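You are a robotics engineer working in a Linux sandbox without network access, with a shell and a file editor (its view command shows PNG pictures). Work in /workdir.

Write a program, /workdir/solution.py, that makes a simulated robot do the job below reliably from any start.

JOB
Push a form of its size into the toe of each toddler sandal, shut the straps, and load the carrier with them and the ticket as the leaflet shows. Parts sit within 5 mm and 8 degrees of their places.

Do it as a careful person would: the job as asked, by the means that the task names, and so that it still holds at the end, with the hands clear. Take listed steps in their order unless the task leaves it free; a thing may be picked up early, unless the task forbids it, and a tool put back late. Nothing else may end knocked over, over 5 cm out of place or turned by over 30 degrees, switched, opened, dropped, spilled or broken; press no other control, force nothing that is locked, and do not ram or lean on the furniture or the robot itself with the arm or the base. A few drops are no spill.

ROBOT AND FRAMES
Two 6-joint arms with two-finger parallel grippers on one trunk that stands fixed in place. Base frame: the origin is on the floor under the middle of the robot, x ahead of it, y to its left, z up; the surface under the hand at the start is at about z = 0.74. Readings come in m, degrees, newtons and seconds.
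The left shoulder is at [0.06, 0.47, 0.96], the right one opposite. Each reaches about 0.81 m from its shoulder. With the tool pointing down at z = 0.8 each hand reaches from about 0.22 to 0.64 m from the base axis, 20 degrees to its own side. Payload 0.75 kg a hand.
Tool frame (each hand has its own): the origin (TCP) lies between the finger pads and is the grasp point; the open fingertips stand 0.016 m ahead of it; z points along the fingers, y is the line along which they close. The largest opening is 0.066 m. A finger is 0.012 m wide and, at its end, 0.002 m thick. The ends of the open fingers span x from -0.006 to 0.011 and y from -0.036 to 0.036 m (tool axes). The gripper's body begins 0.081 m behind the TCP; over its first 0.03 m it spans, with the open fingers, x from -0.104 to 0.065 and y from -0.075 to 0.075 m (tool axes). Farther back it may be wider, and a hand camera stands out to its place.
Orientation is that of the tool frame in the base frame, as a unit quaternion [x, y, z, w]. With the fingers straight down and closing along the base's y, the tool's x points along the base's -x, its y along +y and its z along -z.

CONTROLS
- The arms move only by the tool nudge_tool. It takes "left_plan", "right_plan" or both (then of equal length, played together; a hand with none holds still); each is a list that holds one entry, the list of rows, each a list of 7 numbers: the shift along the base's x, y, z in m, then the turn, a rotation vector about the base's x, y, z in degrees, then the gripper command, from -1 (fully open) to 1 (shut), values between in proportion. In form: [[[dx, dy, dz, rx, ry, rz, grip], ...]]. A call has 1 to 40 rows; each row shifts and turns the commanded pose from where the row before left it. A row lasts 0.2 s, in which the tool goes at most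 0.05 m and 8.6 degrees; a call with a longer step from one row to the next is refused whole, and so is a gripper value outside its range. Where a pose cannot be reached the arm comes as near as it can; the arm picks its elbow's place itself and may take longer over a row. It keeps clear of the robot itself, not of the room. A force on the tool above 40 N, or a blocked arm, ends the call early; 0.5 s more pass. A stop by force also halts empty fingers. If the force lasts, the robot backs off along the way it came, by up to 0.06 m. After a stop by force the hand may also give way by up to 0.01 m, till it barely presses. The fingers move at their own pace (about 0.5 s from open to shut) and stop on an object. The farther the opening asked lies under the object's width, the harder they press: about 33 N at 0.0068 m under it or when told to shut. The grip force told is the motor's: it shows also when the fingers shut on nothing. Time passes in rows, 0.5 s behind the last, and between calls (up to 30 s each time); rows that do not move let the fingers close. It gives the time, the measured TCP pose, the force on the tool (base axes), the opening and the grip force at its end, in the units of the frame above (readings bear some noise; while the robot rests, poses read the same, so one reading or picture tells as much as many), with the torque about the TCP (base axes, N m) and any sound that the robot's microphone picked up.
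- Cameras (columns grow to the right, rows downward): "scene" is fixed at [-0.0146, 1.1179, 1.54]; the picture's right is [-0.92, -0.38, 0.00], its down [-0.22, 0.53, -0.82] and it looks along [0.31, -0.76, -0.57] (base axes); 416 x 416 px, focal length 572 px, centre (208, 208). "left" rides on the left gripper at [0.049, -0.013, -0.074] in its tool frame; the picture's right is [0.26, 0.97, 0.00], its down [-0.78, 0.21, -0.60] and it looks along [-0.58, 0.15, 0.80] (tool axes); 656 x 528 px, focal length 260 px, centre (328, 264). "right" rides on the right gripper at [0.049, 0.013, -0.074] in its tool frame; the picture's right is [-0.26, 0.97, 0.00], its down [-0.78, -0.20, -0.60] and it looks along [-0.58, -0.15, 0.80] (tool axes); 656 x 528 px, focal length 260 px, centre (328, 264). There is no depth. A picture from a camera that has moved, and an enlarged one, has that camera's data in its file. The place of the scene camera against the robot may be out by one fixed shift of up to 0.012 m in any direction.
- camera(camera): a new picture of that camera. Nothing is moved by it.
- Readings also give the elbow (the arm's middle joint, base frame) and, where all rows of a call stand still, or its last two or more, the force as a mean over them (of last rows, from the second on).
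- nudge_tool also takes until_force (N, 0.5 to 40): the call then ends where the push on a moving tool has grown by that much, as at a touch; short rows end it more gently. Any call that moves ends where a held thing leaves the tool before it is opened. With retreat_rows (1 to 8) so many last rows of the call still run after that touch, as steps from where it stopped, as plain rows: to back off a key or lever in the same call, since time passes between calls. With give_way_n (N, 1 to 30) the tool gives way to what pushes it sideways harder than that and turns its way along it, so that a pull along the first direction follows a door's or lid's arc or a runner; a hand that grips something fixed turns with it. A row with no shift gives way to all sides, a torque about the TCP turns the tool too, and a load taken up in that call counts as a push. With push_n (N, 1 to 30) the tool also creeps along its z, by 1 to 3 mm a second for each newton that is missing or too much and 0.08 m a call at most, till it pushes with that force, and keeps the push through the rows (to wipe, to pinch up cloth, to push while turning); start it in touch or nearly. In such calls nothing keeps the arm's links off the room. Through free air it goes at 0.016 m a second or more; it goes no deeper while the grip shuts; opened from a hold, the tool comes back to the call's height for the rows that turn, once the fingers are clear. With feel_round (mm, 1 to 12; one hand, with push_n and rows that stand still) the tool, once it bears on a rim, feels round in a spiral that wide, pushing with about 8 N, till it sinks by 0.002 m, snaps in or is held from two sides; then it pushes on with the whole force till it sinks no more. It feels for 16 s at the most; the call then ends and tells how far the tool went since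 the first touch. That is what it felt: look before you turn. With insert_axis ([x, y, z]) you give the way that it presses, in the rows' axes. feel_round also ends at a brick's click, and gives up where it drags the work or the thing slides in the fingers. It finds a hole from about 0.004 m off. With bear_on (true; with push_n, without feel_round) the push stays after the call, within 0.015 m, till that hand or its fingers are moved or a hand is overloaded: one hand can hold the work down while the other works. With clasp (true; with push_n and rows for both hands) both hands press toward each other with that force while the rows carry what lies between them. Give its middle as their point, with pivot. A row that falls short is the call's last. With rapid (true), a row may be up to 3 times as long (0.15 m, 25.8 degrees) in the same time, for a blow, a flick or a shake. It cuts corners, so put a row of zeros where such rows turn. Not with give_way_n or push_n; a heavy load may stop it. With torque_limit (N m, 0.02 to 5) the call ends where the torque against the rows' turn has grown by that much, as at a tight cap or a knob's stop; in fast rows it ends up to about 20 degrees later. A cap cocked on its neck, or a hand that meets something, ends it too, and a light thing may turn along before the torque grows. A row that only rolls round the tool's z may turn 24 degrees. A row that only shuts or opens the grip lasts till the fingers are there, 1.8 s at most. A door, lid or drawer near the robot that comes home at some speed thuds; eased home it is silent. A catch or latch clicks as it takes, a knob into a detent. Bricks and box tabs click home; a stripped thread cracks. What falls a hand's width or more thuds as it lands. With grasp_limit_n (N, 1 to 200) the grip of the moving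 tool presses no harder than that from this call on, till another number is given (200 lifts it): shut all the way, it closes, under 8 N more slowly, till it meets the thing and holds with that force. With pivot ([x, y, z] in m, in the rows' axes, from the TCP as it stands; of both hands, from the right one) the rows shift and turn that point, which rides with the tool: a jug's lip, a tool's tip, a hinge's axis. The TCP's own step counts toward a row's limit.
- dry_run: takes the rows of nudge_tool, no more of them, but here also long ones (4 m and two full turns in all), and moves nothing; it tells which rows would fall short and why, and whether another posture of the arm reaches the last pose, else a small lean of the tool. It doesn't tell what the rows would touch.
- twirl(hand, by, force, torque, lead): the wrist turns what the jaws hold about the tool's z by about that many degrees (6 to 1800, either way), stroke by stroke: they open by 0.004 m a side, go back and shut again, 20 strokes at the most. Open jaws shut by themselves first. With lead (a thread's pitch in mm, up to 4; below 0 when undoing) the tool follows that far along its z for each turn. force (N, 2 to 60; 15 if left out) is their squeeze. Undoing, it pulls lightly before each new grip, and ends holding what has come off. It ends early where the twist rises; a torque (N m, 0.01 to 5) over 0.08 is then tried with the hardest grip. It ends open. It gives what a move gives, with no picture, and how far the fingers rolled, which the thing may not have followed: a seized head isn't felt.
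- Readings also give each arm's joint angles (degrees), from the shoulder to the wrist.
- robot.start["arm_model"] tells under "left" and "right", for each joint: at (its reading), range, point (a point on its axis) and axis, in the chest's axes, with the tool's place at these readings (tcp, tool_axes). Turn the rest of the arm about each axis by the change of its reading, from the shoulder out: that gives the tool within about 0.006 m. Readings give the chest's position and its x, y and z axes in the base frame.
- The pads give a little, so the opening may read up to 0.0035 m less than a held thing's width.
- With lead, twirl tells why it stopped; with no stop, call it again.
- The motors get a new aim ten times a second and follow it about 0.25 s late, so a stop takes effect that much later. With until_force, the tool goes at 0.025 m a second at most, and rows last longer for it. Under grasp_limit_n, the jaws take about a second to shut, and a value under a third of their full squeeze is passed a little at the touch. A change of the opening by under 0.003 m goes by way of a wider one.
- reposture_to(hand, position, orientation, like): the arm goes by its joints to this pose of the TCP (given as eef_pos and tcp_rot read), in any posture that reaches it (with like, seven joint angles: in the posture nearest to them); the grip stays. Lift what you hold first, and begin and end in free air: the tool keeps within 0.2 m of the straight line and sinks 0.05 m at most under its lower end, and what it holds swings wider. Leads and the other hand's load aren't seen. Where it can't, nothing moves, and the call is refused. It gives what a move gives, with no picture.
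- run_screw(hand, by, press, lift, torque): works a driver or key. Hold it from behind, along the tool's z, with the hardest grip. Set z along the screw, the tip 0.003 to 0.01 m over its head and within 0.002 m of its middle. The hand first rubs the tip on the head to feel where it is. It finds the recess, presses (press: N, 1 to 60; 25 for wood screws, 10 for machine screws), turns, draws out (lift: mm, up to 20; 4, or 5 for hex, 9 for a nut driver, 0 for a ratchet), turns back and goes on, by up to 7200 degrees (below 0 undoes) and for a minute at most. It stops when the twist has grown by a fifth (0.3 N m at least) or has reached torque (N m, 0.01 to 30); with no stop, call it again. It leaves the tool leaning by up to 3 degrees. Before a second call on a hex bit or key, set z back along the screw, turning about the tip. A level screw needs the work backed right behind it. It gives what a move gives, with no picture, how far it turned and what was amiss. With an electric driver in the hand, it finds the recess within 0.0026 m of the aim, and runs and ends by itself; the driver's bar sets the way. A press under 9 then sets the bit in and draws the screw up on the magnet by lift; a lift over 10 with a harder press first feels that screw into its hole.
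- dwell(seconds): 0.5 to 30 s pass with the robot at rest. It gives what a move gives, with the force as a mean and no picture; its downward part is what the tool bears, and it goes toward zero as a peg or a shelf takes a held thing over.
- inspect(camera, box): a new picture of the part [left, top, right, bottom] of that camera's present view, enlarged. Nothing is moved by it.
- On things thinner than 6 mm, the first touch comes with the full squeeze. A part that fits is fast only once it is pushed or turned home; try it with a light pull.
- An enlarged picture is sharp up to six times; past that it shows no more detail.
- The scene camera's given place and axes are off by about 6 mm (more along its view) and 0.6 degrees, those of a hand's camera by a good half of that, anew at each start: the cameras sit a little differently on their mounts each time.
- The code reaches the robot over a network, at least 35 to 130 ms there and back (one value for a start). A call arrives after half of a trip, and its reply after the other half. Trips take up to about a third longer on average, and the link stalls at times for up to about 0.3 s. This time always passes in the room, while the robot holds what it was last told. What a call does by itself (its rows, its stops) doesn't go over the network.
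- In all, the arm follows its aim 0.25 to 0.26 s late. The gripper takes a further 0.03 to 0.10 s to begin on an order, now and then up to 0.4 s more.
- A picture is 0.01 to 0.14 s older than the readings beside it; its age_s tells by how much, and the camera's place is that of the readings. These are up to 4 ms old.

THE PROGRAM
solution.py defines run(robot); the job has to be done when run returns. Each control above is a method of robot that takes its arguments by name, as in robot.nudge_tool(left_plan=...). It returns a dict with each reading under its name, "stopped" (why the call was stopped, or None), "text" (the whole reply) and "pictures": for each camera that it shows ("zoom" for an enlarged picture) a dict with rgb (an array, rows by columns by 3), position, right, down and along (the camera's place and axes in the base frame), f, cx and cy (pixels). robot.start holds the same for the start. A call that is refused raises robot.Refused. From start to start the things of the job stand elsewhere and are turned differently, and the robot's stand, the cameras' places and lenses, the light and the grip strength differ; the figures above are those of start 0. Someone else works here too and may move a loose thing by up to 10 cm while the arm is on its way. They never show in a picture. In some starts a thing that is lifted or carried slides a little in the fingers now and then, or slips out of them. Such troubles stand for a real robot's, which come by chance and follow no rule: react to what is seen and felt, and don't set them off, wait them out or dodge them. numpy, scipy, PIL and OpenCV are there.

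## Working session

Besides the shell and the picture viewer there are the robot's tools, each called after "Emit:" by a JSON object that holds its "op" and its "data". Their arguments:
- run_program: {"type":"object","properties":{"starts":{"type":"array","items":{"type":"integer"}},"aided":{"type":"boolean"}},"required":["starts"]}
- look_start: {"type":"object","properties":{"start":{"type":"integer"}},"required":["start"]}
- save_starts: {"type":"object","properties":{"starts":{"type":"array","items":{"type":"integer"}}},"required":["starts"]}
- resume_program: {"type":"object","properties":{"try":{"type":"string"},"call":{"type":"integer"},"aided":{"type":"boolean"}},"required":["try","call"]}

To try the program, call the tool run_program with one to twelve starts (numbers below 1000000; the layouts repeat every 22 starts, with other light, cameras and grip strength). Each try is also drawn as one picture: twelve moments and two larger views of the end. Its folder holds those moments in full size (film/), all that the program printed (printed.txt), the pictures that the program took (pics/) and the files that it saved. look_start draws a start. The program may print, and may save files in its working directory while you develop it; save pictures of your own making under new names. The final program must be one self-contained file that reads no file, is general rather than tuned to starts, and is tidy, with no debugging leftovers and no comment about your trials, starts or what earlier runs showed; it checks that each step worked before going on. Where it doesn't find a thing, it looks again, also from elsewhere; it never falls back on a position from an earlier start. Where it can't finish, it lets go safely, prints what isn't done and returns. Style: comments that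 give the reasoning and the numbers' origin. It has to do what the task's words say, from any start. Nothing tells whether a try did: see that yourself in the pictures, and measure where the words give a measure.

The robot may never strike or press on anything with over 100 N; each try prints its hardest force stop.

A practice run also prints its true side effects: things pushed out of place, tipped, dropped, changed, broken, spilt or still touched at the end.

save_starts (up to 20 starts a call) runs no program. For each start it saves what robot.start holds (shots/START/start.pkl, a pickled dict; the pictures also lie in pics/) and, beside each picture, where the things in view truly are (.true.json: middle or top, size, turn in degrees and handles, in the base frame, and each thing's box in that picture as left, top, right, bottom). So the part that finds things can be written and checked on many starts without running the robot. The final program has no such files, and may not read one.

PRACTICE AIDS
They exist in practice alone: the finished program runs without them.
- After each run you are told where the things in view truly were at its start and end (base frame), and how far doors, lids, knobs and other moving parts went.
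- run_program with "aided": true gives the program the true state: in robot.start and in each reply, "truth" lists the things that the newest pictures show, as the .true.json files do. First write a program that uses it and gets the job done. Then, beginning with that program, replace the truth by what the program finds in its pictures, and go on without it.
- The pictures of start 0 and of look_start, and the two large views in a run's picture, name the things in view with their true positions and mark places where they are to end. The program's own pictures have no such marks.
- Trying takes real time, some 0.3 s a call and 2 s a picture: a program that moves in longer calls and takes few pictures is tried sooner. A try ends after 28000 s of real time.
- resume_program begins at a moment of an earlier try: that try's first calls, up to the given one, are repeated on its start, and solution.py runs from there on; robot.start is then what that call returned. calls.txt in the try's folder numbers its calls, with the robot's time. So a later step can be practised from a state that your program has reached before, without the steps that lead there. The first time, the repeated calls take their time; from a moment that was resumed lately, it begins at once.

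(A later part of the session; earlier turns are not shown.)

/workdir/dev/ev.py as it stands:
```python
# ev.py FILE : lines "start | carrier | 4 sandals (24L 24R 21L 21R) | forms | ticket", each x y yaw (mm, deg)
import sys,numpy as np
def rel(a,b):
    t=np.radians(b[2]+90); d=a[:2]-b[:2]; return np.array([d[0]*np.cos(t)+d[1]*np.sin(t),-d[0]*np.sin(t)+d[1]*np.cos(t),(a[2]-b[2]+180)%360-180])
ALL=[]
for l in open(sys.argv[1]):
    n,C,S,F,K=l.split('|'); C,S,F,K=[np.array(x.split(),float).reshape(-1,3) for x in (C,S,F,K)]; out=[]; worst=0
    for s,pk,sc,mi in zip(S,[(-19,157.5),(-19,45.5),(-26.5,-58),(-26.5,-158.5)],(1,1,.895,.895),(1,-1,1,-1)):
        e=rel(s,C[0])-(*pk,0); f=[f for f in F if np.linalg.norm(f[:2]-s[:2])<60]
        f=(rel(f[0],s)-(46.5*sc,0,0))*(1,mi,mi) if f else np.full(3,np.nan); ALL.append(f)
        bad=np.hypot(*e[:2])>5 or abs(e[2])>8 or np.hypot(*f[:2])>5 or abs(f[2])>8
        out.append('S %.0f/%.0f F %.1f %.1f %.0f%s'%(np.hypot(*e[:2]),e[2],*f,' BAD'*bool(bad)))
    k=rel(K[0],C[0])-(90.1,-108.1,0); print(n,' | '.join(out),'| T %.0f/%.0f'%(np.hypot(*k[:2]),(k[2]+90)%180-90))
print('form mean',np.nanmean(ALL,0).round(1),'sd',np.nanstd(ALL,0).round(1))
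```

```bash
cd /workdir && md5sum solution.py && cat > tmp/e068.txt <<'EOF'
281|585 -112 -94|580 46 -93 571 -66 -94 557 -166 -96 549 -267 -94|627 44 -96 618 -68 -93 598 -170 -94 591 -270 -92|669 -226 -94
303|593 -140 -86|564 18 -85 572 -96 -87 572 -197 -88 578 -299 -86|619 -93 -87 614 -196 -85 619 -295 -86|689 -242 -86
270|535 -95 -87|509 62 -87 515 -49 -87 512 -153 -87 518 -254 -88|562 -48 -86 556 64 -89 561 -251 -89 554 -150 -87|632 -198 -87
271|537 37 -96|535 195 -96 524 85 -96 504 -16 -95 496 -116 -97|571 80 -97 538 -118 -96 545 -18 -93|616 -79 -96
274|515 129 -90|497 286 -90 498 175 -90 490 71 -89 490 -30 -90|544 175 -87 532 -29 -90 531 72 -90|605 22 -90
277|523 19 -88|500 175 -89 505 64 -87 501 -40 -88 505 -141 -88|551 66 -88 547 177 -92 546 -141 -84 543 -39 -91|617 -85 -88
265|563 23 -92|552 180 -91 548 68 -92 536 -35 -91 533 -135 -92|595 64 -89 598 180 -95 574 -139 -89 578 -36 -95|652 -89 -92
275|536 -5 -92|525 152 -91 520 42 -93 507 -61 -91 505 -162 -92|566 39 -95 572 151 -93 549 -61 -92 547 -164 -87|622 -116 -92
273|559 -57 -87|533 99 -85 539 -13 -87 537 -114 -88 543 -217 -86|579 104 -88 586 -9 -84 584 -211 -87 579 -113 -87|655 -159 -87
EOF
timeout 20 python3 dev/ev.py tmp/e068.txt; tail -n 8 runs/068_start284/printed.txt
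```

```text
805f57368041fa664cd7306b3ba29892  solution.py
281 S 3/1 F 0.5 0.5 -3 | S 2/0 F 0.5 -1.3 -1 | S 3/-2 F -0.4 0.3 2 | S 2/0 F 0.5 0.1 -2 | T 2/0
303 S 2/1 F nan nan nan | S 1/-1 F 0.6 -0.5 -0 | S 3/-2 F 0.4 -0.5 3 | S 1/0 F -0.4 -1.1 -0 | T 1/0
270 S 1/0 F 0.5 -0.5 -2 | S 2/0 F 0.5 1.5 -1 | S 1/0 F 0.5 0.8 0 | S 1/-1 F 1.5 -1.5 1 | T 1/0
271 S 1/0 F nan nan nan | S 1/0 F 0.8 0.1 1 | S 2/1 F -0.6 1.6 2 | S 3/-1 F 0.3 -3.1 -1 | T 1/0
274 S 1/0 F nan nan nan | S 2/0 F -0.5 -0.0 -3 | S 2/1 F -0.6 0.3 -1 | S 2/0 F 0.4 -1.0 -0 | T 1/0
277 S 2/-1 F 0.5 1.2 -3 | S 3/1 F -0.5 0.4 1 | S 2/0 F 0.4 -0.5 -3 | S 3/0 F -0.6 1.4 -4 | T 1/0
265 S 3/1 F -0.5 0.8 -4 | S 3/0 F 0.6 2.4 -3 | S 2/1 F 0.4 -0.3 -4 | S 2/0 F -0.5 2.6 -3 | T 3/0
275 S 3/1 F 0.5 -0.2 -2 | S 2/-1 F -0.4 0.6 2 | S 1/1 F 0.4 0.7 -1 | S 1/0 F 0.4 0.5 -5 | T 0/0
273 S 1/2 F -0.2 1.0 -3 | S 1/0 F 0.6 -1.5 -3 | S 3/-1 F 0.4 -0.5 1 | S 2/1 F -0.3 -3.1 1 | T 1/0
form mean [ 0.2  0.  -1.2] sd [0.5 1.3 2.1]
Trying to put a form into the sandal 24 L: the left arm was stopped: stopped in row 6 (left hand): the held thing left the tool; the commanded pose is now the measured one.
Trying to put a form into the sandal 24 R: the left arm was stopped: stopped in row 16 (left hand): the held thing left the tool; the commanded pose is now the measured one.
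Not done: put a form into the sandal 24 R; seat the sandal 21 L; seat the sandal 21 R; put the ticket into its holder; push the carrier back; check the load.
```

View /workdir/runs/068_start284/film.png

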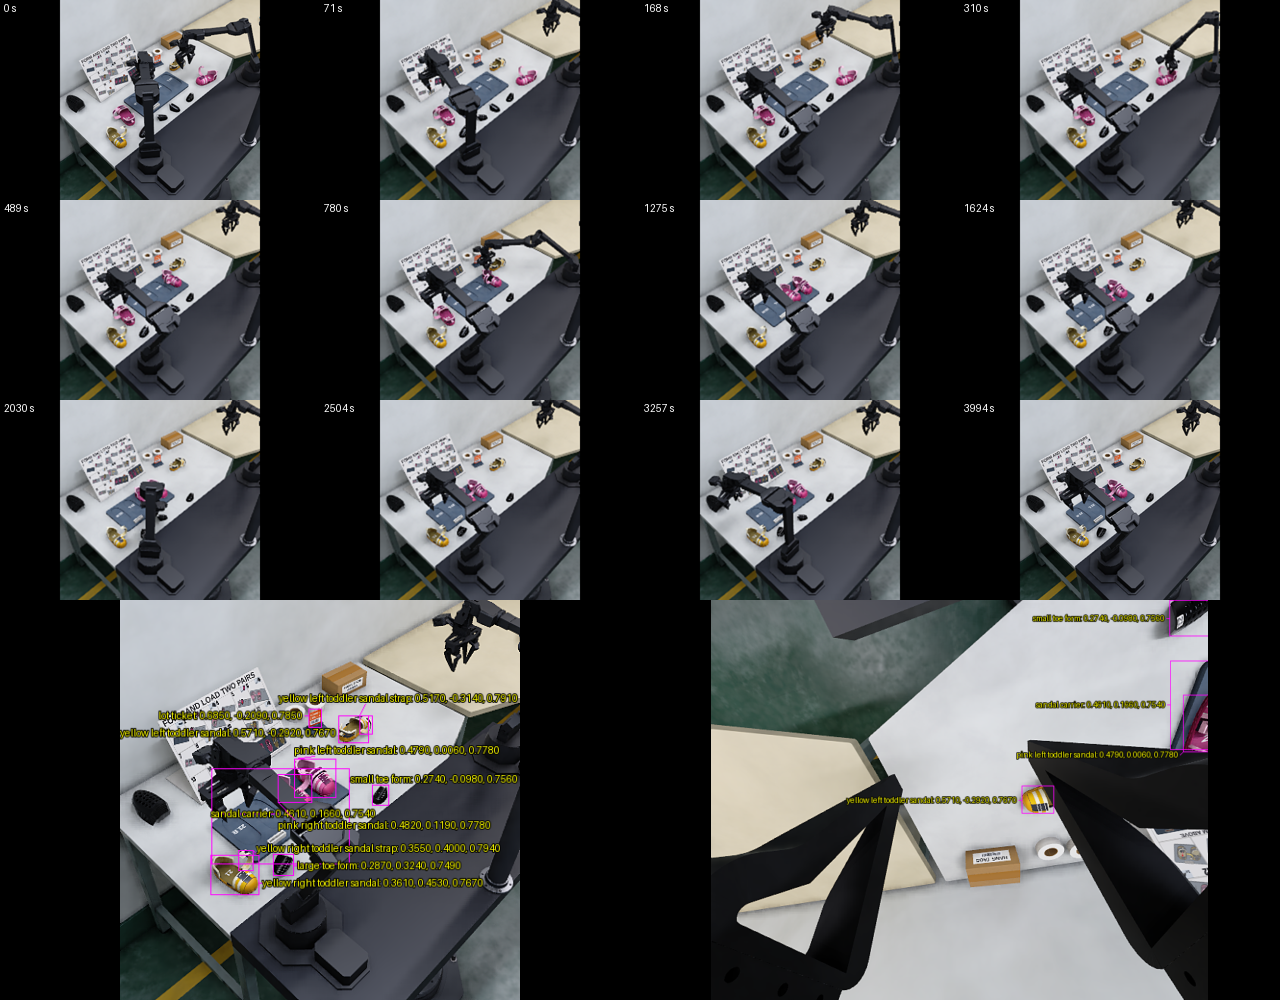

